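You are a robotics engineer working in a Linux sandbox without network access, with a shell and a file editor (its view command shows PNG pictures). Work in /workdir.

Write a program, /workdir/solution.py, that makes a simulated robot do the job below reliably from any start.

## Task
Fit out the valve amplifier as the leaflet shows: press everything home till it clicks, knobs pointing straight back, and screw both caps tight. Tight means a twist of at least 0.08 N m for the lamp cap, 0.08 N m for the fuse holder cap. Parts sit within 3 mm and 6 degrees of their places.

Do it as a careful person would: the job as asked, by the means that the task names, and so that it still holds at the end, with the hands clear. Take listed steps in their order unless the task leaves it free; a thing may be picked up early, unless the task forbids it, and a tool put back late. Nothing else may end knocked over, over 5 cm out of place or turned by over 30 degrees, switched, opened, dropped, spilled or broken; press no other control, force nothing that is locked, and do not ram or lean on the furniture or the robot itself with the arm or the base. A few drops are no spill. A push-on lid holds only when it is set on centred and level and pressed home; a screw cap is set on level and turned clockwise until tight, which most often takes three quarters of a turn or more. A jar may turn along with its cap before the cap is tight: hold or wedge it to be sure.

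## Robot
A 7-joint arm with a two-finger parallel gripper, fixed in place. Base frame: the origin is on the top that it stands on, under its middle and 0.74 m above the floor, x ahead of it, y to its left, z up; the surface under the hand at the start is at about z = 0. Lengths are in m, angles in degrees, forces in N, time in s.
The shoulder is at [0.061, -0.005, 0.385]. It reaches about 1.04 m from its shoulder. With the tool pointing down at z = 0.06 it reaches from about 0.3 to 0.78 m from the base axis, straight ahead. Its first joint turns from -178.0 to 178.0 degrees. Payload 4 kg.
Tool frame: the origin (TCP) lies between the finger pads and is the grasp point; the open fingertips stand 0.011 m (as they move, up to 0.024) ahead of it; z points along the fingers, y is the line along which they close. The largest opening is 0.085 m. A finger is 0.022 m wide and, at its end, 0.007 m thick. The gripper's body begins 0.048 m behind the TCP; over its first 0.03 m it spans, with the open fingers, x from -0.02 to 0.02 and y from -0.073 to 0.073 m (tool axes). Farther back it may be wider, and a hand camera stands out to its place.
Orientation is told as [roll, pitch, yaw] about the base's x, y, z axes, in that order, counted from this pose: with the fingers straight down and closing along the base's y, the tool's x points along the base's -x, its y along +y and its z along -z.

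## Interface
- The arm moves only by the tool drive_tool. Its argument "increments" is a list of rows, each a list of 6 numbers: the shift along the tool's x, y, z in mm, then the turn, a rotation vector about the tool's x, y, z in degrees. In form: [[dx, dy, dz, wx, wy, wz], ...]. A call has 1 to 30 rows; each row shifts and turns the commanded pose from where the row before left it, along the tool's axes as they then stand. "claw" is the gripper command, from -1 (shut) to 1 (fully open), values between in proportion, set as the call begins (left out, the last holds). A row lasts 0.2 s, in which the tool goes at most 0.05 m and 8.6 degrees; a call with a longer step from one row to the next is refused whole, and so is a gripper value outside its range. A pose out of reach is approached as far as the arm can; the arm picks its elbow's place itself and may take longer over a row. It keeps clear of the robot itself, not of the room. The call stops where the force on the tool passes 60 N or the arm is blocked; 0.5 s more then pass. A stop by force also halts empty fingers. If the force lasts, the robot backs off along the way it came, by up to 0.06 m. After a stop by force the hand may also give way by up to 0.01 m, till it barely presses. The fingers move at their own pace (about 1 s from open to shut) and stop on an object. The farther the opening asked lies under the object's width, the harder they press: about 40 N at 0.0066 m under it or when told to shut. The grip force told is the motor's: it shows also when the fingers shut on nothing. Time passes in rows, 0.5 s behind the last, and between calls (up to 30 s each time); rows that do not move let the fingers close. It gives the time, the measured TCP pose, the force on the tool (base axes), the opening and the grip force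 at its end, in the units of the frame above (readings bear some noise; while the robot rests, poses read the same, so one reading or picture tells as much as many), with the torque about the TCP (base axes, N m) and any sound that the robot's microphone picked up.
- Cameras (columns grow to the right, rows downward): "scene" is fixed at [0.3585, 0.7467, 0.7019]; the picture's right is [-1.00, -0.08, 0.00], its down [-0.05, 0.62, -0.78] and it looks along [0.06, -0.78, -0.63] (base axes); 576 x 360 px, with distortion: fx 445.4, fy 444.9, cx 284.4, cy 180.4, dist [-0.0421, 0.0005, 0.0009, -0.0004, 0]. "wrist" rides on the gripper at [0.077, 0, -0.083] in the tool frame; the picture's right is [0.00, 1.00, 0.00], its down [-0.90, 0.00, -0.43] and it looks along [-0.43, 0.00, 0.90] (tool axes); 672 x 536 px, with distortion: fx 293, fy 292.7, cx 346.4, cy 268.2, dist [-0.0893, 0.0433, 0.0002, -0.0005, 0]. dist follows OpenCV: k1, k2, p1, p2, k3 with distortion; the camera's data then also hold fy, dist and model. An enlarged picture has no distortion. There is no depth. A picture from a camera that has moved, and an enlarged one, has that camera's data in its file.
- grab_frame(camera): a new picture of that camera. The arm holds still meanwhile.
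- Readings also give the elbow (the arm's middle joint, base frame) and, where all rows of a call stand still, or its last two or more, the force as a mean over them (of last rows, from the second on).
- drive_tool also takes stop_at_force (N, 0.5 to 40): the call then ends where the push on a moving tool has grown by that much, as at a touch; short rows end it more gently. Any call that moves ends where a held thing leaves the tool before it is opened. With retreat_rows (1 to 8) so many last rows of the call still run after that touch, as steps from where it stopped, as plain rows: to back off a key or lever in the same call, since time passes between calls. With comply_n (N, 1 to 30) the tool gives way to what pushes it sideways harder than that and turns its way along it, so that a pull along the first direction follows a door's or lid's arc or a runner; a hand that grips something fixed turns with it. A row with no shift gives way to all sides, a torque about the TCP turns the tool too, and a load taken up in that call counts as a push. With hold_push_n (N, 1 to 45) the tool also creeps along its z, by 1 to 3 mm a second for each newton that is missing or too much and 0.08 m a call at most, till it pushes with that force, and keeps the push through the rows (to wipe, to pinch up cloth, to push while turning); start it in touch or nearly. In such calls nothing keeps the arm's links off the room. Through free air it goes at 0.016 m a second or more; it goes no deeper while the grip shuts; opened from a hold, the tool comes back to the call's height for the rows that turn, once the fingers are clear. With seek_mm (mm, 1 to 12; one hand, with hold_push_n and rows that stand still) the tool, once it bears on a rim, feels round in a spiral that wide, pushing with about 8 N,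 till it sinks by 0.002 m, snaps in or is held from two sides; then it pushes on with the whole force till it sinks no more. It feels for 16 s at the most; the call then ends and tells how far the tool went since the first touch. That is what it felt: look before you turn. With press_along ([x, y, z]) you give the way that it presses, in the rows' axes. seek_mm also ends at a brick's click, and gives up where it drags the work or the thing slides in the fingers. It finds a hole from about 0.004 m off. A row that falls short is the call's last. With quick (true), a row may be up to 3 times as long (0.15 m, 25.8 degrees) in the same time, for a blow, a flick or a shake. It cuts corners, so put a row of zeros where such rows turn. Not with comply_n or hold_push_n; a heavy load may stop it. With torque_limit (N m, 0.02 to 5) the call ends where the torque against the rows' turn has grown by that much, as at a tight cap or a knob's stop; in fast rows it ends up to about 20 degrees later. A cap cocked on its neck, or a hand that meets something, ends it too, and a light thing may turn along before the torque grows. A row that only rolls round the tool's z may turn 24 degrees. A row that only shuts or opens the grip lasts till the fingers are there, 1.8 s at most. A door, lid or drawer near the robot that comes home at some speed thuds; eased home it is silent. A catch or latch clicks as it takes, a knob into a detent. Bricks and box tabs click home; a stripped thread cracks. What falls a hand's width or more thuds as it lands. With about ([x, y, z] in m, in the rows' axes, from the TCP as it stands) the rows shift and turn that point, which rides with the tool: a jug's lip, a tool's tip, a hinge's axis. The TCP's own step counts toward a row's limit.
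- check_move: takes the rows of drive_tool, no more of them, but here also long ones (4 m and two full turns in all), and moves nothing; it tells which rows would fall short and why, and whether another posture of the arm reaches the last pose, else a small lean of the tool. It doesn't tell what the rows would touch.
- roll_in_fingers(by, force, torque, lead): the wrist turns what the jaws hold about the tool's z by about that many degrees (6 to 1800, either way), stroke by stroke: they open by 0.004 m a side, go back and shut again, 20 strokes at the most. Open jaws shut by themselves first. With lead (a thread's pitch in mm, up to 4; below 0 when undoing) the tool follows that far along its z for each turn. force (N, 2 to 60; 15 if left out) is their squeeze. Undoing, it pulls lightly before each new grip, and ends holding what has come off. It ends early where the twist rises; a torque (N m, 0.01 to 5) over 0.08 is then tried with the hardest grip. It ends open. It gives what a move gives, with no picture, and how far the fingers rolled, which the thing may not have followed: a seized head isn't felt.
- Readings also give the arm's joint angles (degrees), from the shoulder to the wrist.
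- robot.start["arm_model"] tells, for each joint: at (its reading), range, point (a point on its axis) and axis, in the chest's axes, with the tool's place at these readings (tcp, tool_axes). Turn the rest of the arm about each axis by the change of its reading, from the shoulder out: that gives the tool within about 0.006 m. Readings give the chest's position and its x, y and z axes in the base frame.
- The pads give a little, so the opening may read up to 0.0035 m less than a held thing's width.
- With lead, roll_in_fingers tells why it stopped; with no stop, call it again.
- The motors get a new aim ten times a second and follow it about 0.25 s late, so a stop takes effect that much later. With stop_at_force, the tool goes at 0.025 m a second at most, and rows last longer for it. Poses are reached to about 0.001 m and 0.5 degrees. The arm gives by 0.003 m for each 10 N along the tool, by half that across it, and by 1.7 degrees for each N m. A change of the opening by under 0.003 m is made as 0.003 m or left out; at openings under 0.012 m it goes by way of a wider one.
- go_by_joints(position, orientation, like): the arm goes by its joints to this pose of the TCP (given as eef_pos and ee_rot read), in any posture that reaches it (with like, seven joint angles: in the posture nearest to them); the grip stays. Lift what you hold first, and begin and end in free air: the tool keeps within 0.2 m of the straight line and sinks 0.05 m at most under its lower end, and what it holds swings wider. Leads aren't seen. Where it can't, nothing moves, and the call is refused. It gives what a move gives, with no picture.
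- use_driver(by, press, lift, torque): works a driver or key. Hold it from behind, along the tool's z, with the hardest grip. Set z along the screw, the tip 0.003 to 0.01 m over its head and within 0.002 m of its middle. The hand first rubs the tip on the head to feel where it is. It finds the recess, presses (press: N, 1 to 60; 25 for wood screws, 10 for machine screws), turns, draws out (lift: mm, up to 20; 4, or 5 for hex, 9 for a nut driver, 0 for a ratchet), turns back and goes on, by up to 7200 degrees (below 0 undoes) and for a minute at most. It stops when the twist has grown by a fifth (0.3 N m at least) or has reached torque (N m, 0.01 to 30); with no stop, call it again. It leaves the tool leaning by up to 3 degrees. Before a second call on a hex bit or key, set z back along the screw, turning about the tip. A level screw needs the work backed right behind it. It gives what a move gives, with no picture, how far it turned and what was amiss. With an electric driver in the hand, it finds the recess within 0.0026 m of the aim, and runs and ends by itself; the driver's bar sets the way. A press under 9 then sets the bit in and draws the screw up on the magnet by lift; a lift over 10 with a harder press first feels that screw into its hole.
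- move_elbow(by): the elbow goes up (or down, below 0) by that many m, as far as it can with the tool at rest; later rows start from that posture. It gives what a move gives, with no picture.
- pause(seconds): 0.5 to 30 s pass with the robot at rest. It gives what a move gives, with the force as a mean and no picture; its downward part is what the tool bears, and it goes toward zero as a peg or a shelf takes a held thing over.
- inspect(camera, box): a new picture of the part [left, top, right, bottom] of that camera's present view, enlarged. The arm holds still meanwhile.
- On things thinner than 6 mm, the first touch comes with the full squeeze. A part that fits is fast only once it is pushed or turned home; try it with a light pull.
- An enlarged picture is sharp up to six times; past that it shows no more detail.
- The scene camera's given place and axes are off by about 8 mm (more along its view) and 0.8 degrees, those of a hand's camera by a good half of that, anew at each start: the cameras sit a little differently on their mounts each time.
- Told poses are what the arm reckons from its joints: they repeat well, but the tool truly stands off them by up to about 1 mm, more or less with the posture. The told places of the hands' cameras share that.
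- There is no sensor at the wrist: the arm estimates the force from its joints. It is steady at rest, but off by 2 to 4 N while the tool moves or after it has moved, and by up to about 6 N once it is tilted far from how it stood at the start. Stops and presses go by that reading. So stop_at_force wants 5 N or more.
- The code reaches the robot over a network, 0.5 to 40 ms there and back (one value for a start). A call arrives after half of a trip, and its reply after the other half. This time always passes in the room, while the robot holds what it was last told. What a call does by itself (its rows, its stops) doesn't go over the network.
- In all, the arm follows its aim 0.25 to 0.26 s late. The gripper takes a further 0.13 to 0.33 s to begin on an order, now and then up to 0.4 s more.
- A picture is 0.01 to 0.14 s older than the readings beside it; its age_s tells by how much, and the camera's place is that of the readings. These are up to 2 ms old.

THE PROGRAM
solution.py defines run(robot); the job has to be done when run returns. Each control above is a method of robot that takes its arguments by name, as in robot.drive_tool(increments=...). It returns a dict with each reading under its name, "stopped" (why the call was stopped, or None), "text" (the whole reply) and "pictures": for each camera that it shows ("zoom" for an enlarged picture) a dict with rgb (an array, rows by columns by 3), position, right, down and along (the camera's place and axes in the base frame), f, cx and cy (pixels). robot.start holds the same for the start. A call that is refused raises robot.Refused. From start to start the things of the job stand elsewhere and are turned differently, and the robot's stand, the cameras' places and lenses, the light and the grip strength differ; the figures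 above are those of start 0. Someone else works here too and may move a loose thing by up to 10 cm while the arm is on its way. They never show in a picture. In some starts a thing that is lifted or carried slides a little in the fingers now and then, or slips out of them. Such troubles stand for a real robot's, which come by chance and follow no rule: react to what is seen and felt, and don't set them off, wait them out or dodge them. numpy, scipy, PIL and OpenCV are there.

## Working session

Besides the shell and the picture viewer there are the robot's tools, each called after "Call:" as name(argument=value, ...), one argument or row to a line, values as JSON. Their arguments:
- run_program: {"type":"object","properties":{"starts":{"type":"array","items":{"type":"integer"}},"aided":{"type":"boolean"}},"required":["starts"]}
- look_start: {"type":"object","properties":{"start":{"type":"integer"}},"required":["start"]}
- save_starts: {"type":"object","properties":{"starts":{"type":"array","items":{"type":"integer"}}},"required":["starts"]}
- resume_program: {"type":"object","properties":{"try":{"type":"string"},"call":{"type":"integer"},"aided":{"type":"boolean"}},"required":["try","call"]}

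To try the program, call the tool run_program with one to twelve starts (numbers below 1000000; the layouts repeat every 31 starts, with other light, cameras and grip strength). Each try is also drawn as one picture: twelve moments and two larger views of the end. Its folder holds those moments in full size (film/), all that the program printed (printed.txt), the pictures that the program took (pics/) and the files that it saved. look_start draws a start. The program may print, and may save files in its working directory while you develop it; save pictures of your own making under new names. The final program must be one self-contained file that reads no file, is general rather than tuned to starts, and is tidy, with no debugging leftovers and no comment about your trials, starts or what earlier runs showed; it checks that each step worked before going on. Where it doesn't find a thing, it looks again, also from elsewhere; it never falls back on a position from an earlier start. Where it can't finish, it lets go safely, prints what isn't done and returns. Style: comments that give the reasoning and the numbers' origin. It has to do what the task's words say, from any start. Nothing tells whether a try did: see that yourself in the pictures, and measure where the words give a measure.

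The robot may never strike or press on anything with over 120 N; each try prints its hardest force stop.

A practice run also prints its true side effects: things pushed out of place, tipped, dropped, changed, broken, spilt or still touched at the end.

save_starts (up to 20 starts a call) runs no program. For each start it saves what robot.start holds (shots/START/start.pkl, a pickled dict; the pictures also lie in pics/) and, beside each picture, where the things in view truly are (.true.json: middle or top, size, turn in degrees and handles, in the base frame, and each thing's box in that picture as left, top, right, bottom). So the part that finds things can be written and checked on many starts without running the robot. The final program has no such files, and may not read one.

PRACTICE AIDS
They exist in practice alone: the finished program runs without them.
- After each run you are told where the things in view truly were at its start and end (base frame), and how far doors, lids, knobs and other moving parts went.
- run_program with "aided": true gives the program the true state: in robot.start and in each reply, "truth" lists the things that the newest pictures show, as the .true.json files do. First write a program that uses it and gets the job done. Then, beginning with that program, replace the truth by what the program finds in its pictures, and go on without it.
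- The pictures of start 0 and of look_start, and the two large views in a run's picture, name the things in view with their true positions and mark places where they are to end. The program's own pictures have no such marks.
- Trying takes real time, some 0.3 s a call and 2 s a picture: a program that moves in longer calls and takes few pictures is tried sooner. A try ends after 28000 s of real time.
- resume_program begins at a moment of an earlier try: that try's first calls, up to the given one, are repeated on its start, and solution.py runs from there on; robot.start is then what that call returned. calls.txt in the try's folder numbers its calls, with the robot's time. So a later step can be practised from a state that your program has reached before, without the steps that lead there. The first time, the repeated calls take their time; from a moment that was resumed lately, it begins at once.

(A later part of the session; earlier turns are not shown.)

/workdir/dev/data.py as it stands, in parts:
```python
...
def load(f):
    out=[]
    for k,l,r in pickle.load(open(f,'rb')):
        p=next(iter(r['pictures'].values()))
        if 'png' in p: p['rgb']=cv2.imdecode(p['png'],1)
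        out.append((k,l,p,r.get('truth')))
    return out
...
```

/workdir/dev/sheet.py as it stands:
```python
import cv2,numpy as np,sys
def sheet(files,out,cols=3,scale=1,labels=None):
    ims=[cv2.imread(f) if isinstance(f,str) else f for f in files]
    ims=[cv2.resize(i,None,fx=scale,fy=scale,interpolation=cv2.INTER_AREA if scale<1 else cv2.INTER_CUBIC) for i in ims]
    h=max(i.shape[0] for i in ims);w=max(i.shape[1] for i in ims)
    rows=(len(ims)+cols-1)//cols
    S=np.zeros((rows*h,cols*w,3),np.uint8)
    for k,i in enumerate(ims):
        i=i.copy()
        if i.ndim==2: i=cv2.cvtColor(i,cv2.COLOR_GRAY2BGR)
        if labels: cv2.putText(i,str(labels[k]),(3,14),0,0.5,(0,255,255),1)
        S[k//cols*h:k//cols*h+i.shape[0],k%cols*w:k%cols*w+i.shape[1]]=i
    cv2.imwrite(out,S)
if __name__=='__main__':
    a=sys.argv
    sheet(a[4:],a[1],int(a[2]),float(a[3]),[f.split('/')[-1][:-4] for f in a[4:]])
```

```bash
cd /workdir; cat src/80_handling.py src/90_job.py
```

```text
# --------------------------------------------------------------------------------------
# Handling parts
# --------------------------------------------------------------------------------------

TOUCH = 7.0  # N; the force reading wanders by up to 4 N while the arm moves
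# Parts slide in the fingers from about 35 N on, so harder pushes are made on their tops.
PUSHES_IN_HAND, PUSHES_ON_TOP = (16, 26), (20, 32, 45)
THREAD_PITCH = 0.75 * MM


class Handler:
    """Takes parts, puts them down, presses them home and turns them."""

    def __init__(self, surveyor, planner):
        self.surveyor, self.planner = surveyor, planner
        self.mover, self.arm, self.bench = surveyor.mover, surveyor.arm, surveyor.bench
        self.width = 0.0  # of the part in the hand

    def opening(self, tool, width, part):
        """The widest opening, up to 6 mm a side, that brings the fingers no nearer to other things."""
        widths = width + 2 * np.arange(LEAST_MARGIN, 6.1 * MM, MM)
        tools = tool.shifted(np.zeros((len(widths), 3)))
        gaps = hand_gaps(self.bench.solids(part) + self.bench.clutter, tools, widths, 3 * MM, -np.inf)
        return widths[gaps > gaps[0] - 0.3 * MM].max()

    @staticmethod
    def stand_off(tool, part):
        """From a grip, the way to where the fingers are well over the part; in the pads' plane."""
        closing = tool.rot[:, 1]
        way = unit(UP - closing[2] * closing)
        top = part.pose.place(part.kind.hull)[:, 2].max()
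        return way * max(0.04, top + 0.022 - tool.place([0, 0, tip_reach(0)])[2]) / way[2]

    def feel_to(self, tool, way):
        """Comes along `way` to a pose that should be free, ready to stop at a touch."""
        arm = self.arm
        for short, step in ((12, 5), (5, 4), (0, 3)):  # each leg makes up the last one's error
            pose = tool.shifted(short * MM * unit(way))
            if arm.glide(pose, step * MM, stop_at_force=TOUCH) and norm(arm.tool.pos - pose.pos) > 2.5 * MM:
                arm.glide(tool.shifted(way), 0.01)
                self.planner.failed.append(tool)
                raise Trouble("the fingers met something", tool.pos)

    def grip(self, tool, width, part):
        """Shuts the fingers on a part, and checks by their opening that they hold it."""
        opening = self.arm.width
        self.arm.open_to(0)
        if not -3.5 * MM < self.arm.width - width < 2.5 * MM:  # the pads give by up to 3.5 mm
            self.arm.open_to(opening)
            self.arm.glide(self.arm.tool.shifted(self.stand_off(tool, part)), 0.01)
            self.planner.failed.append(tool)
            raise Trouble(f"the fingers did not get hold of the {part.kind.name}", part.middle)

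    def pick(self, transfer):
        arm, part = self.arm, transfer.part
        tool = part.pose @ transfer.grip
        way = self.stand_off(tool, part)
        arm.open_to(self.opening(tool, transfer.width, part))
        self.mover.travel(tool.shifted(way))
        before = part.pose
        if not self.surveyor.glance(part, rise=0.15, lean=0.3, swing=3):
            raise Trouble(f"the {part.kind.name} is not where it was", part.middle)
        if norm(part.pose.pos - before.pos) > 3 * MM:
            raise Trouble(f"the {part.kind.name} has shifted")
        tool = tool.turned(least_turn(before.axis, part.pose.axis), before.pos).shifted(part.pose.pos - before.pos)
        self.feel_to(tool, way)
        self.grip(tool, transfer.width, part)
        self.bench.parts.remove(part)
        self.mover.load, self.width = self.centred(Part(part.kind, arm.tool.inverse() @ part.pose)), transfer.width
        arm.glide(arm.tool.shifted(UP * 0.02), 0.005)
        self.check_held()

    @staticmethod
    def centred(load):
        """The pads draw a part to their middle, and square to them."""
        along = abs(load.pose.axis[1]) > 0.7
        square = load.pose.axis * ([0, 1, 0] if along else [1, 0, 1])
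        load.pose = load.pose.turned(least_turn(load.pose.axis, square), load.middle)
        load.pose = load.pose.shifted(-Y * load.middle[1])
        return load

    def check_held(self):
        if self.arm.width < self.width - 4 * MM:
            raise Dropped("the part slipped out of the fingers", self.arm.tool.pos)

    def measure_held(self, slide=3.0):
        """Looks at how the part now sits in the fingers."""
        arm, load = self.arm, self.mover.load
        self.check_held()
        if abs(load.pose.axis[1]) > 0.7:  # held by its ends, which the pads hide
            return
        picture = arm.close_up(arm.tool.place(load.middle), 0.012 + load.kind.length / 2 * MM, 0.5 * MM)
        height = load.pose.local(UP * (tip_reach(self.width) - 5 * MM))[2]
        sighting = fit_held(picture, load, np.clip(height, 0, load.kind.length * MM), slide)
        # One picture tells distance badly, so the record stands unless the picture is at odds with it.
        part = self.held()
        before, now = (picture.project(p.pose.place(load.kind.hull)) for p in (part, sighting.part))
        if sighting.score > PART_SEEN and norm(now - before).mean() * picture.pixel_size(part.middle) > 0.6 * MM:
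            part = sighting.part
        self.surveyor.read_pointer(part, [picture])
        load.pose = arm.tool.inverse() @ part.pose

    def aim(self, tool, goal):
        """The pose nearest to this one of the tool that has the held part right at the goal."""
        load = self.mover.load
        if goal.keyed:
            return goal.pose @ load.pose.inverse()
        tool = tool.turned(least_turn((tool @ load.pose).axis, goal.pose.axis), tool.pos)
        return tool.shifted(goal.pose.pos - (tool @ load.pose).pos)

    def held(self):
        return Part(self.mover.load.kind, self.arm.tool @ self.mover.load.pose)

    def put(self, goals):
        """Brings the held part to the best of the goals and lets go of it there."""
        arm = self.arm
        goal, tool = self.planner.placing(self.mover.load, self.width, goals)
        clicks = arm.clicks
        if goal.seat:
            self.insert(goal, tool)
        else:
            self.set_down(goal, tool)
        part = self.held()
        if goal.seat:  # it drops in as far as it goes by itself
            part.clicked = arm.clicks > clicks
            height = goal.seat.home if part.clicked else goal.seat.snug
            upright = part.pose.turned(least_turn(part.pose.axis, UP), part.pose.pos)
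            part.pose = Pose(self.bench.place(goal.seat, height).pos, upright.rot)
            part.seat = goal.seat if goal.seat.fixture is CHASSIS else None
        self.release(part)

    def release(self, part):
        arm, tool = self.arm, self.arm.tool
        arm.open_to(self.opening(tool, self.width, None))
        self.mover.load = None
        self.bench.parts.append(part)
        arm.glide(tool.shifted(self.stand_off(tool, part)), 0.01)
        if not self.surveyor.glance(part, shift=1.5, rise=1 if part.seat else 0.15, lean=2, swing=4):
            self.bench.parts.remove(part)
            raise Trouble(f"the {part.kind.name} did not stay where it was put", part.middle)

    def set_down(self, goal, tool):
        arm = self.arm
        self.mover.travel(tool.shifted(UP * 0.025))
        self.measure_held()
        tool = self.aim(tool, goal)
        if not arm.glide(tool.shifted(UP * 5 * MM), 0.005, stop_at_force=TOUCH):
            arm.glide(tool.shifted(-UP * 5 * MM), 0.002, stop_at_force=TOUCH)
        if arm.tool.pos[2] > tool.pos[2] + 5 * MM:
            raise Trouble("something is in the way", goal.pose.pos)

    def refit(self, fixture):
        """Checks a fixture's place from close by, for it is loose. Gives the change in its pose."""
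        bench, old, held = self.bench, self.bench.poses[fixture], self.held()
        picture = self.arm.picture()
        pose, support = fit_fixture([picture], fixture, old, bench.part_solids() + held.kind.solids(held.pose), 1.5)
        if support < 0.75 * FIXTURE_SEEN:
            raise Trouble(f"the {fixture.name} is not where it was", self.arm.tool.pos)
        bench.move(fixture, pose)
        return pose @ old.inverse()

    def insert(self, goal, tool):
        """Lowers the held part into or onto a seat, and pushes it home if it has a click."""
        arm, seat = self.arm, goal.seat
        depth = (goal.pose.pos[2] - self.bench.level) / MM

        def aimed(height):
            return self.aim(tool, goal).shifted(UP * (height - depth) * MM)

        def foot():
            return (self.held().pose.pos[2] - self.bench.level) / MM

        self.mover.travel(aimed(seat.mouth + 14))
        self.measure_held()
        if seat.fixture is CHASSIS:
            goal = Goal(self.refit(CHASSIS) @ goal.pose, seat=seat)
        inside = min(max(seat.snug, depth) + 2, seat.mouth - 1)
        for attempt in range(3):
            for over in (8, 3):
                arm.glide(aimed(seat.mouth + over), 0.004)
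            if attempt == 2:  # let the arm feel for the hole
                arm.push_down(10, rest=2, seek_mm=3)
            else:
                arm.glide(aimed(max(depth, seat.snug) - 0.5), 0.003, stop_at_force=TOUCH)
            if foot() < inside:
                break
            self.measure_held(slide=0.5 + 2 * attempt)
        else:
            arm.glide(arm.tool.shifted(UP * 0.02), 0.005)
            raise Trouble(f"the {seat.kind.name} does not go in")
        if goal.keyed:
            self.true_pointer(seat)
        if depth < seat.snug:
            self.push_till_click(PUSHES_IN_HAND, lambda: foot() < seat.home - 1)

    def true_pointer(self, seat):
        """A knob that has clicked home no longer turns, so it is trued while loose on its shaft."""
        arm, snug = self.arm, self.bench.place(seat, seat.snug)
        for _ in range(3):
            seen = along_pointer(arm.close_up(snug.place([0, 0, 0.01]), 0.02), snug)
            error = wrap(snug.yaw - seen.yaw) if seen else 0.0
            if abs(error) < 1.2:
                break
            arm.glide(arm.tool.turned(about(UP, np.clip(error, -15, 15)), snug.pos))
        self.mover.load.pose = arm.tool.inverse() @ snug

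    def push_till_click(self, forces, too_deep):
        arm, clicks = self.arm, self.arm.clicks
        for force in forces:
            arm.push_down(force, rest=4)
            if arm.clicks > clicks or too_deep():
                break
        arm.push_down(3, rest=3)  # the arm is springy: ease off before letting go
        return arm.clicks > clicks

    def press_on_top(self, part):
        """Presses a seated part home with the shut fingertips."""
        arm = self.arm
        tilt, spin = grid([0, 8, -8, 15, -15, 22, -22, 30, -30, 37, -37], SPINS)
        # On a flat top, a leaning fingertip bears with its lower edge; that goes over the middle.
        aside = 9 * MM * np.sign(tilt) * (part.kind.radii[-1] > 5)
        tools = (Pose(part.top, about(UP, spin) @ POINTING_DOWN @ about(Y, tilt))
                 @ Pose(np.outer(aside, X) - UP * tip_reach(0)))
        cost = self.planner.rate(tools, 0.0, part) + 4 * tilt_cost(tilt)
        if not np.isfinite(cost.min()):
            raise Trouble(f"the fingers cannot reach the top of the {part.kind.name}")
        tool = tools[cost.argmin()]
        arm.open_to(0)
        self.mover.travel(tool.shifted(UP * 0.03))
        self.feel_to(tool.shifted(UP * 4 * MM), UP * 0.026)
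        sunk = tool.pos[2] - (part.seat.snug - part.seat.home + 3) * MM
        arm.glide(tool.shifted(-UP * 4 * MM), 0.002, stop_at_force=TOUCH)
        part.clicked = self.push_till_click(PUSHES_ON_TOP, lambda: arm.tool.pos[2] < sunk)
        arm.glide(tool.shifted(UP * 0.045), 0.01)

    def screw_tight(self, part):
        """Screws a cap on, stroke by stroke, till the fingers slip on it.

        The tool leans where it must, so each stroke swings it about the cap's axis. Slipping pads
        give about 0.3 N m, well over the 0.08 asked for. One reading of the twist is off by about
        0.09 N m, so each stroke gives three, and two strokes in a row have to show the rise."""
        arm, axis = self.arm, self.bench.place(part.seat, 0).pos
        start, width, sweep = self.planner.stroke(part, 105)
        way = self.stand_off(start, part)
        opening = min(self.opening(start.turned(about(UP, -sweep * share), axis), width, part)
                      for share in (0, 0.5, 1))
        arm.open_to(opening)
        self.mover.travel(start.shifted(way))
        self.feel_to(start, way)
        twists, tight = [], False

        def swung(tool, first, last):
            angles = np.linspace(first, last, int(np.ceil(abs(last - first) / 7)) + 1)[1:]
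            return [tool.turned(about(UP, -angle), axis) for angle in angles]

        # The threads are some three turns long.
        while not tight and sweep * len(twists) < 6 * 360:
            self.grip(start, width, part)
            readings = []
            if not twists:  # pressed down at first, so that the thread takes
                arm.push_down(6, swung(arm.tool, 0, sweep))
                readings.append(arm.reading["ft_torque"][2])
                arm.push_down(2, rest=2)
            else:
                for third in range(3):
                    arm.follow(swung(start, sweep * third / 3, sweep * (third + 1) / 3))
                    readings.append(arm.reading["ft_torque"][2])
            twists.append(np.mean(readings))
            arm.open_to(opening)
            tight = len(twists) > 4 and min(twists[-2:]) > np.median(twists[:-2]) + 0.15
            if not tight:
                start = start.shifted(-UP * THREAD_PITCH * sweep / 360 * (sweep * len(twists) < 3 * 360))
                arm.follow(swung(start, sweep, 0))
                arm.settle(start, 0.6 * MM)
        arm.glide(arm.tool.shifted(way), 0.01)
        return tight


# --------------------------------------------------------------------------------------
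# The job
# --------------------------------------------------------------------------------------

POINTER_WITHIN = 5.0  # degrees: the task's 6, less the error of measuring


class Job:
    MOST_MOVES = 24  # for one seat, retries included

    def __init__(self, robot):
        self.arm, self.bench = Arm(robot), Bench()
        self.mover, self.planner = Mover(self.arm, self.bench), Planner(self.bench)
        self.surveyor = Surveyor(self.mover)
        self.handler = Handler(self.surveyor, self.planner)
        self.goals = []  # for the part in the hand
        self.done = []

    def run(self):
        self.surveyor.find_chassis()
        self.surveyor.search()
        for seat in SEATS:
            self.fill(seat)
            self.done.append(seat)

    def fill(self, seat):
        """Makes one move after another till the seat's part is in it and fast."""
        trouble, self.planner.failed = None, []
        for _ in range(self.MOST_MOVES):
            try:
                if trouble:
                    last, trouble = trouble, None
                    self.recover(last, seat)
                elif self.mover.load:
                    self.unload()
                elif part := self.bench.occupant(seat):
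                    if self.fasten(part):
                        return
                else:
                    self.fetch(seat)
            except Trouble as error:
                print(f"{seat.kind.name}: {error}")
                trouble = error
                if isinstance(error, Dropped):
                    self.mover.load = None
        raise Trouble(f"gave up on the {seat.kind.name}")

    def recover(self, trouble, seat):
        if not self.mover.load and self.arm.width < 0.06:
            self.mover.rise()
            self.arm.open_to(FULLY_OPEN)
        if trouble.place is not None:
            self.surveyor.search(trouble.place, seat.kind)

    def fetch(self, seat):
        if not any(part.kind is seat.kind and not part.seat for part in self.bench.parts):
            self.surveyor.search(needed=seat.kind)
        transfer = self.planner.next_transfer(seat) or self.planner.clearing_transfer(seat.kind)
        if not transfer:
            raise Trouble(f"no {seat.kind.name} is within the fingers' reach")
        self.handler.pick(transfer)
        self.goals = transfer.goals

    def unload(self):
        """Puts the held part where it was meant to go or, if that has failed, down anywhere."""
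        goals, self.goals = self.goals, []
        held = self.handler.held()
        self.handler.put(goals or self.planner.standing_goals(held) + self.planner.lying_goals(held))

    def fasten(self, part):
        """Does the next thing that a seated part needs; tells whether it needs no more."""
        seat, handler = part.seat, self.handler
        if seat.kind in CAPS:
            if not handler.screw_tight(part):
                raise Trouble("the cap does not get tight")
        elif seat.snug > seat.home and not part.clicked:
            handler.press_on_top(part)
        else:
            return self.check_pointer(part) if seat.kind is KNOB else True
        part.pose = Pose(self.bench.place(seat, seat.home).pos, part.pose.rot)
        self.surveyor.glance(part, shift=0.5, rise=1)
        return seat.kind in CAPS

    def check_pointer(self, part):
        """A knob that points amiss counts as loose again, so that it is pulled off and put on anew."""
        if abs(wrap(self.bench.place(part.seat, 0).yaw - part.pose.yaw)) > POINTER_WITHIN:
            part.seat, part.clicked = None, False
        return part.clicked

    def finish(self):
        """Leaves nothing in the hand, and the hand well clear."""
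        with contextlib.suppress(Trouble):
            if self.mover.load:
                self.goals = []
                self.unload()
        with contextlib.suppress(Trouble):
            self.mover.rise(0.25)
        for seat in SEATS:
            if seat not in self.done:
                print(f"not done: the {seat.kind.name} at {seat.at}")


def run(robot):
    job = Job(robot)
    try:
        job.run()
    except Trouble as trouble:
        print(trouble)
    job.finish()
```

```bash
cd /workdir; cat dev/dev.py dev/rn.py build.sh
```

```text
# ---------------- development wrapper ----------------
import pickle, time, sys, traceback
TN={'knob':'amplifier knob','fuse':'mains fuse','bulb':'pilot bulb','shield':'valve shield','rectifier':'rectifier valve'}
class Spy:
    def __init__(s, robot):
        s.r=robot; s.start=robot.start; s.Refused=robot.Refused; s.n=0; s.f=open('log.txt','w'); s.e=open('ev.txt','w'); s.last=robot.start; s.truth=[]; s.widths={}; s.truths={}
    def ev(s,*a):
        print(s.n,'t%.0f'%s.last['time'],*a,file=s.e,flush=True); print('   #',*a,file=s.f,flush=True)
    def __getattr__(s,name):
        def call(**k):
            s.n+=1
            try: r=getattr(s.r,name)(**k)
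            except s.Refused as e:
                print(s.n,name,'REFUSED',e,file=s.f); raise
            if name in('grab_frame','inspect'):
                s.truth=r.get('truth',[]); s.widths[s.n]=s.last['width']; s.truths[s.n]=s.truth; print(s.n,name,file=s.f)
            elif 'eef_pos' in r:
                s.last=r
                kk={a:(b if a!='increments' else len(b)) for a,b in k.items() if a not in('like','position','orientation','press_along')}
                kk=' '.join('%s=%s'%(a[:5],round(b,2)) for a,b in kk.items())
                print(s.n,name[:5],kk,'t',r['time'],np.round(np.array(r['eef_pos'])*1e3,1).tolist(),np.round(r['ee_rot']).astype(int).tolist(),'F',r['ft_force'],'Tz',r['ft_torque'][2],'w',round(r['width']*1e3,1),round(r['gripper_force']),'q',[round(x) for x in r['joint angles']],r.get('heard') or '',(r['stopped'] or '')[:70],file=s.f,flush=True)
                if r.get('heard') and 'snap' not in str(r['heard']): s.ev('HEARD',r['heard'])
                if r['stopped'] and 'as was asked' not in r['stopped']: s.ev('STOP',r['stopped'][:110])
            return r
        return call
def mm(v): return '(%s)'%' '.join('%.1f'%x for x in np.asarray(v)*1e3)
def pdesc(p): return '%s %s %s'%(p.kind.name,'(%d %d %d)'%tuple(p.middle*1e3),'up%.0f'%angle_between(p.pose.axis,UP) if p.upright else 'LY%.0f/%.0f'%(bearing(p.pose.axis),angle_between(p.pose.axis,UP)))
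def terr(R,p):
    T=[t for t in R.truth if t['name']==TN.get(p.kind.name,p.kind.name)]
    if not T: return ''
    t=min(T,key=lambda t:norm(t['centre']-p.middle)); d=p.middle-t['centre']
    return 'T%s/%s'%(mm(d),t['tilt']) if norm(d)<0.03 else ''
def snap(job,name):
    b=job.bench; pk=lambda P:(np.array(P.pos),np.array(P.rot)); c=job.arm.calibration
    pickle.dump(dict(parts=[(p.kind.name,pk(p.pose),SEATS.index(p.seat) if p.seat else None) for p in b.parts],poses={f.name:pk(p) for f,p in b.poses.items()},
      clutter=[(c_.plan.middle,c_.level,c_.aside) for c_ in b.clutter],level=b.level,bare=b.bare,err=pk(c.mount_error),plate=c.plate_rgb,widths=job.arm.robot.widths,truths=job.arm.robot.truths if name=='end' else {},
      load=(job.mover.load.kind.name,pk(job.mover.load.pose)) if job.mover.load else None,tool=pk(job.arm.tool),failed=[pk(p) for p in job.planner.failed]),open(name+'.pkl','wb'))
def hook(owner,name,after=None,before=None):
    f=getattr(owner,name) if not isinstance(owner,dict) else owner[name]
    def g(*a,**k):
        c=before(*a,**k) if before else None
        r=f(*a,**k)
        if after: after(r,c,*a,**k)
        return r
    if isinstance(owner,dict): owner[name]=g
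    else: setattr(owner,name,g)
def run(robot):
    R=Spy(robot); job=Job(R); G=globals(); last={}; ev=R.ev; cpu=time.process_time(); troubles=[]
    def keep(key): return lambda r,c,*a,**k: last.__setitem__(key,r)
    for n in('fit_part','fit_either_way','fit_held','fit_fixture','along_pointer'): hook(G,n,keep(n))
    sc=lambda s:'%d/%d'%(s.edges*100,s.tints*100)
    hook(G,'calibrate',lambda r,c,*a:ev('calib',mm(r[0].pos),rotvec_of(r[0].rot).round(2),'chassis',mm(r[1].pos),'%.1f s%.2f'%(r[1].yaw,r[2])))
    hook(Surveyor,'study',lambda r,c,s,p:ev('study',mm(p[:2]),'missing',{k.name:n for k,n in s.missing().items()}))
    hook(Surveyor,'locate',lambda r,c,s,f,*a:r and ev('located',f.name,mm(s.bench.poses[f].pos),'%.1f'%s.bench.poses[f].yaw))
    hook(Surveyor,'examine',lambda r,c,s,p:ev('examine',pdesc(last['fit_either_way'].part),sc(last['fit_either_way']),'ok' if last['fit_either_way'].score>STRAY_SEEN else 'NO',terr(R,last['fit_either_way'].part)))
    hook(Surveyor,'search',lambda r,c,*a,**k:snap(job,'s%04d'%R.n))
    hook(Surveyor,'glance',lambda r,c,s,p,**k:ev(' glance',p.kind.name,sc(last['fit_part']),'d',mm(last['fit_part'].part.pose.pos-c.pos),'a%.1f'%angle_between(c.axis,last['fit_part'].part.pose.axis),'z%.1f'%(p.pose.pos[2]*1e3),
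         ('ptr %.1f%s'%(wrap(p.pose.yaw-job.bench.poses[CHASSIS].yaw-90),'' if last.get('along_pointer') else '?')) if p.kind is KNOB else '',terr(R,p),'' if r else 'FAIL'),lambda s,p,**k:p.pose)
    def tdesc(T):
        if not T: return None
        g=T.goals[0]; tool=T.part.pose@T.grip
        return '%s c%.1f a%.0f h%.0f tilt%.0f -> %s'%(pdesc(T.part),T.cost,angle_between(T.grip.axis,-UP),T.grip.place([0,0,tip_reach(T.width)])[2]*1e3,angle_between(tool.axis,-UP),'seat' if g.seat and g.seat.fixture is CHASSIS else 'stand' if g.pose.axis[2]>.7 else 'lay')
    def planned(r,c,*a):
        ev('PLAN',tdesc(r),'cpu%.0f'%(time.process_time()-c))
        if not r or r.cost>6: snap(job,'p%04d'%R.n)
    for n in('next_transfer','clearing_transfer'): hook(Planner,n,planned,lambda *a:time.process_time())
    hook(Planner,'stroke',lambda r,c,*a:ev(' stroke tilt%.0f sweep%.0f'%(angle_between(r[0].axis,-UP),r[2])))
    hook(Handler,'grip',lambda r,c,s,tool,w,p:p.seat or ev(' grip w%.1f/%.1f f%.0f'%(s.arm.width*1e3,w*1e3,s.arm.reading['gripper_force']),'off',mm(tool.local(s.arm.tool.pos))))
    def held(r,c,s,**k):
        if 'fit_held' not in last: return
        S=last.pop('fit_held'); d=(s.arm.tool@c).inverse()@S.part.pose
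        ev(' held',sc(S),'d',mm(S.part.pose.pos-(s.arm.tool@c).pos),'a%.1f'%angle_between(d.axis,UP),('spin%.1f%s'%((c.inverse()@s.mover.load.pose).yaw,'' if last.get('along_pointer') else '?')) if S.part.kind is KNOB else '','TAKEN' if norm(c.pos-s.mover.load.pose.pos)>1e-5 else '',terr(R,S.part))
    hook(Handler,'measure_held',held,lambda s,**k:s.mover.load.pose)
    hook(Handler,'refit',lambda r,c,s,f:ev(' refit s%.2f'%last['fit_fixture'][1],mm((r@c).pos-c.pos),'%.2f'%r.yaw),lambda s,f:s.bench.poses[f])
    hook(Handler,'insert',lambda r,c,s,g,t:ev(' inserted foot',mm(s.held().pose.pos-s.bench.place(g.seat,0).pos),'clicks',s.arm.clicks-c),lambda s,*a:s.arm.clicks)
    hook(Handler,'press_on_top',lambda r,c,s,p:ev(' top press',p.clicked))
    hook(Handler,'true_pointer',lambda r,c,s,seat:ev(' trued by %.1f'%wrap(s.arm.tool.yaw-c),'left',last['along_pointer'] and round(wrap(last['along_pointer'].yaw-s.bench.place(seat,0).yaw),1)),lambda s,seat:s.arm.tool.yaw)
    hook(Handler,'screw_tight',lambda r,c,s,p:ev(' screwed',r))
    def rec(s,t,seat): ev('TROUBLE',t); troubles.append('%d:%s'%(R.n,str(t)[:40])); snap(job,'t%04d'%R.n)
    hook(Job,'recover',None,rec)
    hook(Job,'fill',None,lambda s,seat:ev('== seat',SEATS.index(seat),seat.kind.name))
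    G['print']=lambda *a,**k:__import__('builtins').print(*a,**k) if 'file' in k else None
    try:
        try: job.run()
        except Trouble as t: ev('GAVE UP',t)
        job.finish()
    except Exception: ev('EXC',traceback.format_exc()); sys.stdout.write(traceback.format_exc()[-400:])
    snap(job,'end'); del G['print']
    print('done',len(job.done),'t%.0f'%R.last['time'],'cpu%.0f'%(time.process_time()-cpu),'calls',R.n,len(troubles),'troubles',' | '.join(troubles[:3]))
from sol import *
import pickle,glob,json,os,time,sys
from sheet import sheet
KINDS={k.name:k for k in SEARCH_ORDER}
def rundir(r): return glob.glob('/workdir/runs/%03d_start%s/'%(int(r.split(':')[0]),r.split(':')[1] if ':' in r else '*'))[0]
class Run:
    def __init__(s,r):
        s.d=rundir(r); f=s.d+'end.pkl'
        if not os.path.exists(f): f=sorted(glob.glob(s.d+'[spt][0-9]*.pkl'),key=lambda x:x[-8:])[-1]
        s.st=pickle.load(open(f,'rb')); s.cal=Calibration(Pose(*s.st['err']),s.st['plate'])
        files=sorted([f for f in glob.glob(s.d+'pics/*.png') if not os.path.basename(f).startswith('000')],key=lambda f:int(os.path.basename(f).split('_')[0]))
        calls=[int(l.split()[0]) for l in open(s.d+'calls.txt') if l.split()[-1] in('inspect','grab_frame')]
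        mine=[int(l.split()[0]) for l in open(s.d+'log.txt') if l.split()[-1] in('inspect','grab_frame')]
        s.files=dict(zip(mine,files[len(files)-len(mine):] if len(files)>len(mine) else files))
    def pic(s,n,margin=3*MM):
        d=json.load(open(s.files[n][:-3]+'json')); d['rgb']=cv2.imread(s.files[n])[...,::-1]
        return Picture(d,s.cal,s.st['widths'].get(n,0.085),margin)
    def bench(s,name='end'):
        st=pickle.load(open(s.d+name+'.pkl','rb')); b=Bench(); b.level=st['level']; b.bare=st['bare']
        b.poses={f:Pose(*st['poses'][f.name]) for f in (CHASSIS,TRAY,RACK) if f.name in st['poses']}
        b.parts=[Part(KINDS[n],Pose(*p),None if k is None else SEATS[k]) for n,p,k in st['parts']]
        for mid,lv,aside in st['clutter']:
            c=Clutter.__new__(Clutter); c.plan=Plan(mid,0.26,2*MM); c.level=lv; c.aside=aside; b.clutter.append(c)
        b.st=st; return b
def bgr(P): return P.rgb[...,::-1].copy()
def dots(im,P,pts,col=(0,0,255),r=10):
    for u,v in P.project(pts): cv2.circle(im,(int(u*16),int(v*16)),r,col,-1,cv2.LINE_AA,4)
    return im
def draw(im,P,part,col=(0,0,255)):
    pts,_=part_edges(part.kind,[])(P,part.pose); return dots(im,P,part.pose.place(pts),col,14)
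if __name__=='__main__':
    # rn.py cols scale run:start n n n run:start n n ...
    ims=[];lab=[]
    for a in sys.argv[3:]:
        if ':' in a: R=Run(a); name=a
        else:
            n=max(k for k in R.files if k<=int(a)); ims.append(R.files[n]); lab.append('%s #%d'%(name,n))
    sheet(ims,'/workdir/view/a.png',int(sys.argv[1]),float(sys.argv[2]),lab)
#!/bin/bash
cd /workdir; cat src/*.py > dev/sol.py; [ "$1" = "-n" ] || cat src/*.py "$@" > solution.py
```

```bash
cd /workdir; cat runs/018_start9/ev.txt | cut -c1-170 | head -70; ls runs/018_start9 | head -30
```

```text
25 t43 calib (-0.8 9.7 2.2) [ 0.74  0.74 -0.75] chassis (280.4 146.8 9.8) -92.3 s0.46
42 t58 study (293.4 466.6) missing {'knob': 6, 'fuse': 1, 'bulb': 1, 'fuse cap': 1, 'lamp cap': 1, 'preamp valve': 3, 'shield': 3, 'power valve': 2, 'rectifier': 1}
60 t82 located tray (280.4 -167.3 9.9) -89.5
60 t82 study (267.4 -172.9) missing {'bulb': 1, 'preamp valve': 3, 'shield': 1, 'power valve': 2, 'rectifier': 1}
99 t134 calib (2.4 6.4 2.2) [ 0.1  -0.02  0.73] chassis (282.7 146.3 9.8) -94.0 s0.55
99 t134 study (280.4 146.8) missing {'bulb': 1, 'preamp valve': 3, 'shield': 1, 'power valve': 2, 'rectifier': 1}
108 t145 study (15.9 -85.8) missing {'bulb': 1, 'preamp valve': 3, 'shield': 1, 'power valve': 2, 'rectifier': 1}
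126 t167 study (50.6 413.0) missing {'bulb': 1, 'preamp valve': 3, 'shield': 1, 'power valve': 2, 'rectifier': 1}
146 t196 study (511.3 -170.3) missing {'bulb': 1, 'preamp valve': 3, 'shield': 1, 'power valve': 2, 'rectifier': 1}
155 t210 study (552.9 428.2) missing {'bulb': 1, 'preamp valve': 3, 'shield': 1, 'power valve': 2, 'rectifier': 1}
173 t231 study (244.6 -402.4) missing {'bulb': 1, 'preamp valve': 3, 'shield': 1, 'power valve': 2, 'rectifier': 1}
192 t256 study (320.8 694.9) missing {'bulb': 1, 'preamp valve': 3, 'shield': 1, 'power valve': 2, 'rectifier': 1}
192 t256 == seat 0 knob
192 t256 PLAN knob (257 -235 27) up0 c1.2 a8 h10 tilt8 -> seat cpu0
198 t274  glance knob 76/79 d (-2.1 3.0 -0.0) a0.1 z18.1 ptr -51.6 T(0.1 0.7 10.1)/0 
198 t274 TROUBLE the knob has shifted
200 t277 PLAN knob (255 -232 27) up0 c1.2 a15 h10 tilt15 -> seat cpu0
204 t281  glance knob 90/76 d (0.3 -0.6 -0.0) a0.1 z18.1 ptr -51.6 T(0.4 0.1 10.1)/0 
210 t289 TROUBLE the fingers did not get hold of the knob
228 t307 study (255.4 -232.9) missing {'bulb': 1, 'preamp valve': 3, 'shield': 1, 'power valve': 2, 'rectifier': 1}
228 t307 PLAN knob (255 -233 27) up2 c1.2 a8 h10 tilt6 -> seat cpu0
232 t315  glance knob 66/70 d (-0.9 1.8 -0.0) a0.1 z18.2 ptr -51.7  
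238 t323 TROUBLE the fingers did not get hold of the knob
256 t341 study (254.4 -231.3) missing {'bulb': 1, 'preamp valve': 3, 'shield': 1, 'power valve': 2, 'rectifier': 1}
256 t341 PLAN knob (252 -231 27) up0 c1.2 a8 h10 tilt8 -> seat cpu0
260 t348  glance knob 86/69 d (2.0 -1.4 -0.0) a0.1 z18.4 ptr -51.8  
266 t356 TROUBLE the fingers did not get hold of the knob
285 t375 study (254.9 -233.2) missing {'bulb': 1, 'preamp valve': 3, 'shield': 1, 'power valve': 2, 'rectifier': 1}
285 t375 PLAN knob (252 -233 27) up2 c1.3 a8 h10 tilt8 -> seat cpu0
290 t386  glance knob 78/49 d (2.8 1.7 -0.0) a0.1 z18.6 ptr -51.2  
290 t386 TROUBLE the knob has shifted
292 t390 PLAN knob (255 -231 27) up2 c1.3 a8 h10 tilt9 -> seat cpu0
296 t393  glance knob 85/72 d (0.6 -0.0 -0.0) a0.1 z18.6 ptr -51.1  
302 t401 TROUBLE the fingers did not get hold of the knob
320 t420 study (256.1 -231.7) missing {'bulb': 1, 'preamp valve': 3, 'shield': 1, 'power valve': 2, 'rectifier': 1}
320 t420 PLAN knob (256 -232 27) up4 c1.3 a0 h10 tilt4 -> seat cpu0
324 t426  glance knob 77/68 d (-1.9 -1.5 -0.0) a0.1 z18.7 ptr -52.7  
330 t434 TROUBLE the fingers did not get hold of the knob
348 t453 study (254.5 -234.3) missing {'fuse': 1, 'bulb': 1, 'preamp valve': 3, 'shield': 1, 'power valve': 2, 'rectifier': 1}
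348 t453 PLAN knob (253 -235 27) up4 c1.3 a8 h10 tilt9 -> seat cpu0
352 t460  glance knob 63/58 d (4.2 -1.6 -0.0) a0.0 z18.7 ptr -52.0  
352 t460 TROUBLE the knob has shifted
354 t463 PLAN knob (257 -236 27) up4 c1.3 a0 h10 tilt4 -> seat cpu0
360 t477  glance knob 44/61 d (-0.2 4.4 0.0) a0.0 z18.7 ptr -47.7  
360 t477 TROUBLE the knob has shifted
362 t480 PLAN knob (257 -232 27) up4 c1.3 a0 h10 tilt4 -> seat cpu0
366 t483  glance knob 63/36 d (0.5 1.7 0.0) a0.0 z18.7 ptr -50.8  
372 t491 TROUBLE the fingers did not get hold of the knob
391 t511 study (257.8 -230.8) missing {'fuse': 1, 'bulb': 1, 'preamp valve': 3, 'shield': 1, 'power valve': 2, 'rectifier': 1}
391 t511 PLAN knob (257 -231 27) up3 c1.3 a8 h10 tilt8 -> seat cpu0
395 t520  glance knob 66/63 d (-0.7 -5.4 0.0) a0.1 z18.8 ptr -51.9  
395 t520 TROUBLE the knob has shifted
397 t523 PLAN knob (256 -236 27) up3 c1.3 a8 h10 tilt8 -> seat cpu0
403 t533  glance knob 81/58 d (-0.0 -0.2 -0.0) a0.1 z18.8 ptr -51.8  
409 t541 TROUBLE the fingers did not get hold of the knob
429 t562 study (256.9 -236.8) missing {'fuse': 1, 'bulb': 1, 'preamp valve': 3, 'shield': 1, 'power valve': 2, 'rectifier': 1}
429 t562 GAVE UP gave up on the knob
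calls.txt
end.pkl
ev.txt
film
film.png
log.txt
pics
printed.txt
s0192.pkl
s0228.pkl
s0256.pkl
s0285.pkl
s0320.pkl
s0348.pkl
s0391.pkl
s0429.pkl
solution.py
t0198.pkl
t0210.pkl
t0238.pkl
t0266.pkl
t0290.pkl
t0302.pkl
t0330.pkl
t0352.pkl
t0360.pkl
t0372.pkl
t0395.pkl
t0409.pkl
```

```bash
cd /workdir; cat runs/018_start0/ev.txt | cut -c1-150 | head -120
```

```text
24 t41 calib (-4.0 -1.1 -2.0) [ 0.46  0.11 -0.94] chassis (356.6 -32.9 -2.5) -134.6 s0.66
41 t57 located rack (566.3 185.1 -2.4) -135.0
41 t57 study (581.2 195.0) missing {'knob': 6, 'fuse': 1, 'bulb': 1, 'fuse cap': 1, 'lamp cap': 1, 'preamp valve': 1, 'shield': 3}
58 t79 located tray (117.6 -274.3 -2.5) -134.4
58 t79 study (132.0 -260.9) missing {'bulb': 1, 'preamp valve': 1, 'shield': 1}
67 t101 examine shield (161 -329 19) LY-15/92 51/86 ok T(-0.2 2.0 -3.0)/89
80 t131 examine preamp valve (285 -400 7) LY-136/90 22/97 ok 
91 t154 examine bulb (262 -272 4) LY115/91 66/64 ok 
91 t154 == seat 0 knob
91 t154 PLAN knob (97 -262 14) up0 c1.3 a8 h10 tilt8 -> seat cpu0
95 t159  glance knob 82/75 d (-0.2 -3.8 -0.0) a0.1 z5.5 ptr 30.2 T(1.8 -0.3 -2.5)/0 
95 t159 TROUBLE the knob has shifted
97 t162 PLAN knob (96 -266 14) up0 c1.3 a8 h10 tilt8 -> seat cpu0
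101 t167  glance knob 91/65 d (-0.8 -0.0 -0.0) a0.1 z5.5 ptr 30.4 T(1.0 -0.4 -2.5)/0 
105 t172  grip w20.4/20.0 f40 off (-0.3 0.0 0.3)
109 t179  held 86/64 d (0.5 0.1 -1.4) a1.4 spin1.0 TAKEN T(-0.6 1.7 -4.1)/1
110 t179  refit s0.77 (-0.1 -0.4 -0.0) -0.02
114 t183  trued by 0.0 left 0.1
116 t185  inserted foot (-0.1 -0.0 53.7) clicks 1
119 t188  glance knob 94/80 d (-0.1 -0.5 -0.4) a1.3 z52.1 ptr -0.7 T(-1.1 1.1 -2.9)/0 
119 t188 == seat 1 knob
119 t188 PLAN knob (92 -328 14) up0 c1.3 a8 h10 tilt8 -> seat cpu0
124 t196  glance knob 66/84 d (-2.7 -4.1 -0.0) a0.0 z5.5 ptr 50.1 T(-0.1 -0.3 -2.5)/0 
124 t196 TROUBLE the knob has shifted
126 t200 PLAN knob (89 -332 14) up0 c1.3 a8 h10 tilt8 -> seat cpu0
131 t205  glance knob 80/85 d (0.5 -0.6 -0.0) a0.1 z5.5 ptr 50.2 T(0.4 -0.9 -2.5)/0 
135 t210  grip w20.7/20.0 f40 off (-0.3 -0.2 0.2)
139 t217  held 89/80 d (0.6 1.6 -2.0) a3.1 spin-0.3  T(-0.7 -0.7 -3.7)/0
140 t217  refit s0.78 (-0.8 -2.0 -0.0) -0.15
144 t221  trued by 0.0 left 0.4
147 t225  inserted foot (0.1 -0.4 55.0) clicks 1
150 t227  glance knob 96/83 d (-0.3 0.1 -0.3) a2.4 z52.2 ptr 0.7 T(-0.7 -0.9 -2.8)/0 
150 t227 == seat 2 knob
150 t227 PLAN knob (136 -284 14) up0 c1.2 a15 h10 tilt15 -> seat cpu0
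154 t233  glance knob 73/67 d (-0.8 -3.7 -0.0) a0.1 z5.7 ptr -34.6 T(1.6 -0.2 -2.3)/0 
154 t233 TROUBLE the knob has shifted
156 t236 PLAN knob (135 -288 14) up0 c1.2 a8 h10 tilt8 -> seat cpu0
160 t241  glance knob 84/78 d (-1.4 -0.8 -0.0) a0.1 z5.7 ptr -34.7 T(0.2 -1.0 -2.3)/0 
164 t246  grip w20.4/20.0 f40 off (0.9 -0.2 0.4)
169 t254  held 89/68 d (-0.7 0.8 -2.1) a1.4 spin-0.1 TAKEN T(0.7 0.7 -3.5)/0
170 t254  refit s0.87 (1.2 2.2 -0.1) 0.19
174 t257  trued by 0.0 left -0.3
177 t261  inserted foot (0.6 -0.1 53.7) clicks 1
180 t264  glance knob 92/81 d (0.9 -0.3 -0.7) a1.5 z51.6 ptr -0.1 T(1.5 0.7 -3.4)/0 
180 t264 == seat 3 knob
180 t264 PLAN knob (140 -218 14) up0 c1.2 a15 h10 tilt15 -> seat cpu0
184 t269  glance knob 65/63 d (-0.9 -3.6 -0.0) a0.1 z5.6 ptr -10.1 T(0.4 0.1 -2.4)/0 
184 t269 TROUBLE the knob has shifted
186 t273 PLAN knob (139 -221 14) up0 c1.3 a15 h10 tilt15 -> seat cpu0
190 t277  glance knob 69/63 d (0.4 0.1 -0.0) a0.1 z5.6 ptr -10.1 T(0.8 0.2 -2.4)/0 
194 t282  grip w20.4/21.0 f40 off (-0.3 -0.3 -0.1)
198 t287  held 92/55 d (-0.6 0.9 -1.8) a1.7 spin0.4 TAKEN T(0.1 1.2 -4.3)/0
199 t287  refit s0.73 (-0.2 0.7 -0.1) 0.03
203 t290  trued by 0.0 left -0.5
206 t294  inserted foot (0.3 0.1 54.4) clicks 1
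209 t297  glance knob 91/76 d (0.3 -0.3 -0.6) a1.4 z51.7 ptr -0.4 T(0.7 1.1 -3.3)/0 
209 t297 == seat 4 knob
209 t297 PLAN knob (51 -306 14) up0 c1.2 a15 h10 tilt15 -> seat cpu0
213 t303  glance knob 86/54 d (1.1 -3.5 -0.0) a0.1 z5.6 ptr -54.9 T(1.2 0.1 -2.4)/0 
213 t303 TROUBLE the knob has shifted
215 t306 PLAN knob (52 -309 14) up0 c1.2 a15 h10 tilt15 -> seat cpu0
219 t310  glance knob 83/56 d (0.1 -1.0 -0.0) a0.1 z5.6 ptr -55.0 T(1.3 -0.9 -2.4)/0 
223 t316  grip w20.7/21.0 f40 off (-0.2 0.0 -0.1)
227 t322  held 76/53 d (-1.0 0.9 -1.3) a1.5 spin-0.7 TAKEN T(0.4 1.4 -4.0)/0
228 t322  refit s0.82 (-0.3 0.3 -0.1) -0.02
232 t326  trued by 0.0 left -0.8
234 t328  inserted foot (0.4 -0.1 54.9) clicks 1
237 t331  glance knob 91/71 d (0.4 -0.0 -0.7) a1.3 z51.5 ptr 0.1  
237 t331 == seat 5 knob
237 t331 PLAN knob (179 -239 14) up0 c2.8 a15 h14 tilt15 -> seat cpu0
241 t335  glance knob 64/78 d (-1.1 -3.3 -0.0) a0.0 z5.5 ptr 20.1 T(0.8 0.8 -2.5)/0 
241 t335 TROUBLE the knob has shifted
243 t338 PLAN knob (178 -243 14) up0 c2.8 a15 h14 tilt15 -> seat cpu0
247 t342  glance knob 74/75 d (1.2 -1.0 -0.0) a0.1 z5.5 ptr 22.4 T(2.0 -0.2 -2.5)/0 
251 t347  grip w20.4/20.0 f40 off (-0.5 0.2 -0.2)
255 t352  held 82/23 d (-0.5 1.9 -0.6) a1.7 spin-2.4 TAKEN T(1.3 0.0 -3.6)/1
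256 t352  refit s0.80 (-0.1 0.2 -0.1) -0.02
260 t355  held 88/22 d (-0.0 -0.1 -0.5) a0.2 spin0.5  T(1.3 0.2 -3.7)/2
264 t359  held 91/21 d (-0.1 0.3 -0.6) a0.9 spin-0.1  T(1.0 0.7 -4.4)/2
267 t369 STOP stopped in row 2: it sank and bears again, or is held from two sides; the commanded pose is now the measured o
273 t371  trued by -2.9 left 2.4
275 t374  inserted foot (0.3 0.2 54.7) clicks 1
278 t376  glance knob 96/63 d (0.4 -0.4 -0.4) a1.2 z51.7 ptr -2.2 T(0.7 0.8 -3.3)/0 
278 t376 == seat 6 fuse
278 t376 PLAN fuse (48 -247 21) up3 c1.7 a22 h28 tilt21 -> seat cpu4
282 t386  glance fuse 64/38 d (-2.8 -1.6 -0.0) a0.2 z5.9  T(0.7 0.5 -2.1)/0 
282 t386 TROUBLE the fuse has shifted
284 t389 PLAN fuse (45 -249 21) up3 c1.7 a22 h28 tilt21 -> seat cpu4
288 t396  glance fuse 77/37 d (0.6 -1.1 -0.0) a0.2 z5.9  T(1.3 -0.6 -2.1)/0 
292 t401  grip w6.5/6.0 f38 off (-0.2 0.2 -0.4)
295 t405  held 77/57 d (-2.3 1.2 -1.0) a3.9   T(0.4 0.9 -2.6)/2
296 t405  refit s0.85 (-1.0 0.4 0.0) -0.08
299 t409  inserted foot (0.8 -0.7 57.4) clicks 0
302 t412  glance fuse 91/73 d (-0.6 -0.0 -0.6) a0.8 z48.5  T(-0.3 1.8 -3.5)/0 
302 t412 == seat 7 bulb
302 t412 PLAN None cpu2
302 t412 PLAN None cpu1
302 t412 TROUBLE no bulb is within the fingers' reach
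304 t417 PLAN None cpu1
304 t417 PLAN None cpu1
304 t417 TROUBLE no bulb is within the fingers' reach
304 t417 PLAN None cpu2
304 t417 PLAN None cpu1
304 t417 TROUBLE no bulb is within the fingers' reach
304 t417 PLAN None cpu1
304 t417 PLAN None cpu1
304 t417 TROUBLE no bulb is within the fingers' reach
304 t417 PLAN None cpu2
304 t417 PLAN None cpu1
304 t417 TROUBLE no bulb is within the fingers' reach
304 t417 PLAN None cpu2
304 t417 PLAN None cpu1
304 t417 TROUBLE no bulb is within the fingers' reach
304 t417 PLAN None cpu2
304 t417 PLAN None cpu1
304 t417 TROUBLE no bulb is within the fingers' reach
304 t417 PLAN None cpu2
304 t417 PLAN None cpu1
304 t417 TROUBLE no bulb is within the fingers' reach
304 t417 PLAN None cpu2
```

```bash
cd /workdir; python3 - <<'E'
import json,glob
for s in range(31):
    out=[]
    for f in sorted(glob.glob(f'shots/{s}/pics/*.true.json')):
        d=json.load(open(f))
        T=d if isinstance(d,list) else d.get('things',d)
        for t in T:
            if 'chassis' in t['name'] or 'amplifier'==t['name'] or 'tray' in t['name'] or 'rack' in t['name']:
                out.append((t['name'][:14],t.get('centre',t.get('top'))[2]))
    print(s,sorted(set(out)))
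E
head -30 runs/018_start5/ev.txt | cut -c1-150; head -12 runs/018_start29/ev.txt | cut -c1-150
```

```text
0 [('amplifier chas', 0.057)]
1 [('amplifier chas', 0.057)]
2 [('amplifier chas', 0.057)]
3 [('amplifier chas', 0.057)]
4 [('amplifier chas', 0.057)]
5 [('amplifier chas', 0.057)]
6 [('amplifier chas', 0.057)]
7 [('amplifier chas', 0.057)]
8 [('amplifier chas', 0.057)]
9 [('amplifier chas', 0.057)]
10 [('amplifier chas', 0.057)]
11 [('amplifier chas', 0.057)]
12 [('amplifier chas', 0.057)]
13 [('amplifier chas', 0.057)]
14 [('amplifier chas', 0.057)]
15 [('amplifier chas', 0.057)]
16 [('amplifier chas', 0.057)]
17 [('amplifier chas', 0.057)]
18 [('amplifier chas', 0.057)]
19 [('amplifier chas', 0.057)]
20 [('amplifier chas', 0.057)]
21 [('amplifier chas', 0.057)]
22 [('amplifier chas', 0.057)]
23 [('amplifier chas', 0.057)]
24 [('amplifier chas', 0.057)]
25 [('amplifier chas', 0.057)]
26 [('amplifier chas', 0.057)]
27 [('amplifier chas', 0.057)]
28 [('amplifier chas', 0.057)]
29 [('amplifier chas', 0.057)]
30 [('amplifier chas', 0.057)]
24 t43 calib (2.5 0.5 -1.4) [-0.02  0.4  -0.32] chassis (284.1 125.6 -6.7) 88.9 s0.59
40 t58 located rack (266.1 424.5 -6.6) -89.7
40 t58 study (290.5 445.6) missing {'knob': 6, 'fuse': 1, 'bulb': 1, 'fuse cap': 1, 'lamp cap': 1, 'preamp valve': 1, 'shield': 3}
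58 t82 located tray (272.9 -207.6 -6.6) -91.9
58 t82 study (277.8 -194.3) missing {'bulb': 1, 'preamp valve': 1, 'shield': 1}
69 t113 examine shield (356 -163 15) LY74/90 52/81 ok T(-3.7 -1.5 -6.8)/90
82 t144 examine preamp valve (244 530 3) LY168/91 55/90 ok T(-2.1 3.6 -7.5)/90
95 t173 examine bulb (166 -315 -1) LY-27/90 67/66 ok 
95 t173 == seat 0 knob
95 t173 PLAN knob (290 -201 10) up0 c1.3 a0 h10 tilt0 -> seat cpu0
99 t183  glance knob 81/82 d (3.5 -0.3 -0.0) a0.1 z1.3 ptr 144.4 T(1.2 -0.0 -6.7)/0 
99 t183 TROUBLE the knob has shifted
101 t187 PLAN knob (294 -202 10) up0 c1.3 a0 h10 tilt0 -> seat cpu0
106 t197  glance knob 85/78 d (-4.2 -0.8 -0.0) a0.1 z1.3 ptr 144.3 T(-3.0 -0.8 -6.7)/0 
106 t197 TROUBLE the knob has shifted
108 t201 PLAN knob (289 -202 10) up0 c1.3 a0 h10 tilt0 -> seat cpu0
113 t212  glance knob 65/78 d (4.4 0.8 -0.0) a0.1 z1.2 ptr 144.4 T(1.4 -0.0 -6.8)/0 
113 t212 TROUBLE the knob has shifted
115 t216 PLAN knob (294 -202 10) up0 c1.3 a0 h10 tilt0 -> seat cpu0
119 t219  glance knob 84/81 d (0.1 0.2 -0.0) a0.1 z1.2 ptr 144.5 T(1.5 0.2 -6.8)/0 
123 t224  grip w20.9/20.0 f41 off (-0.3 0.2 -0.5)
128 t234  held 89/73 d (0.4 -0.1 -1.6) a1.1 spin-0.1 TAKEN T(-2.2 -1.5 -8.3)/0
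129 t234  refit s0.71 (-2.6 -2.3 0.0) 0.01
133 t238  trued by 0.0 left 0.6
135 t241  inserted foot (0.1 0.1 53.9) clicks 1
138 t244  glance knob 97/76 d (-0.3 0.2 -0.5) a2.1 z47.9 ptr -0.3 T(-2.0 -2.0 -7.1)/0 
138 t244 == seat 1 knob
138 t244 PLAN knob (246 -273 10) up0 c1.3 a0 h10 tilt0 -> seat cpu0
142 t248  glance knob 88/32 d (-2.5 -1.5 -0.0) a0.1 z1.6 ptr 124.3 T(-4.3 -0.3 -6.4)/0 
146 t254  grip w20.9/20.0 f40 off (0.4 -0.5 0.2)
24 t33 calib (3.5 0.9 0.2) [0.24 0.13 0.13] chassis (280.5 210.6 0.4) -90.0 s0.82
40 t47 located rack (270.7 522.4 0.3) 90.0
40 t47 study (280.2 530.6) missing {'knob': 6, 'fuse': 1, 'bulb': 1, 'fuse cap': 1, 'lamp cap': 1, 'shield': 3}
58 t71 located tray (280.7 -114.5 0.4) -90.0
58 t71 study (280.7 -109.4) missing {'shield': 2}
73 t100 examine shield (384 0 14) LY-2/90 73/90 ok T(0.6 1.2 0.2)/90
76 t103 examine shield (521 69 14) LY-92/90 60/99 ok 
76 t103 == seat 0 knob
76 t103 PLAN knob (298 -108 16) up0 c1.2 a8 h10 tilt8 -> seat cpu0
80 t109  glance knob 92/80 d (0.3 -0.1 -0.0) a0.1 z8.0 ptr -34.9 T(1.0 0.5 -0.0)/0 
84 t114  grip w20.4/20.0 f39 off (-0.2 -0.6 -0.1)
88 t123  held 97/62 d (-0.8 -0.4 -0.6) a1.7 spin0.6  T(0.9 0.7 -0.9)/0
```

```bash
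cd /workdir; grep -n "shield" runs/018_start29/ev.txt | cut -c1-170 | head -90
```

```text
3:40 t47 study (280.2 530.6) missing {'knob': 6, 'fuse': 1, 'bulb': 1, 'fuse cap': 1, 'lamp cap': 1, 'shield': 3}
5:58 t71 study (280.7 -109.4) missing {'shield': 2}
6:73 t100 examine shield (384 0 14) LY-2/90 73/90 ok T(0.6 1.2 0.2)/90
7:76 t103 examine shield (521 69 14) LY-92/90 60/99 ok 
128:576 t787 == seat 13 shield
129:576 t787 PLAN shield (348 -179 38) up0 c0.2 a0 h20 tilt0 -> seat cpu0
130:580 t794  glance shield 93/63 d (-0.3 0.3 -0.1) a0.0 z7.7  T(0.4 0.8 -0.3)/0 
138:605 t842  glance shield 53/79 d (0.1 -0.4 -0.1) a0.6 z62.5  T(0.4 -0.1 8.5)/0 
140:617 t859  glance shield 96/94 d (0.5 -0.0 -2.1) a0.4 z52.5  T(0.8 0.5 0.5)/0 
141:617 t859 == seat 14 shield
142:617 t859 PLAN shield (384 0 14) LY-2/90 c9.4 a90 h48 tilt15 -> lay cpu4
143:621 t869  glance shield 91/69 d (-0.1 0.5 -0.0) a0.1 z14.0  T(0.5 1.6 0.2)/90 
146:637 t898  glance shield 88/75 d (-0.4 -0.2 -0.2) a0.1 z13.7  T(0.6 0.7 -0.2)/90 
147:637 t898 PLAN shield (479 -270 13) LY-90/90 c2.1 a37 h36 tilt53 -> seat cpu1
148:641 t904  glance shield 88/85 d (0.7 -0.3 -0.1) a0.1 z13.6  T(1.2 0.4 -0.3)/90 
154:663 t939  glance shield 87/22 d (-1.1 -0.0 -2.8) a0.1 z51.7  T(-0.1 0.2 -0.3)/0 
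155:663 t939 == seat 15 shield
156:663 t939 PLAN shield (521 69 14) LY-92/90 c10.3 a22 h24 tilt68 -> seat cpu2
157:668 t952  glance shield 11/39 d (-2.2 -0.7 -0.0) a6.6 z14.8   FAIL
158:668 t952 TROUBLE the shield is not where it was
162:679 t968 TROUBLE no shield is within the fingers' reach
165:679 t968 TROUBLE no shield is within the fingers' reach
168:679 t968 TROUBLE no shield is within the fingers' reach
171:679 t968 TROUBLE no shield is within the fingers' reach
174:679 t968 TROUBLE no shield is within the fingers' reach
177:679 t968 TROUBLE no shield is within the fingers' reach
180:679 t968 TROUBLE no shield is within the fingers' reach
183:679 t968 TROUBLE no shield is within the fingers' reach
186:679 t968 TROUBLE no shield is within the fingers' reach
189:679 t968 TROUBLE no shield is within the fingers' reach
192:679 t968 TROUBLE no shield is within the fingers' reach
193:679 t968 GAVE UP gave up on the shield
```

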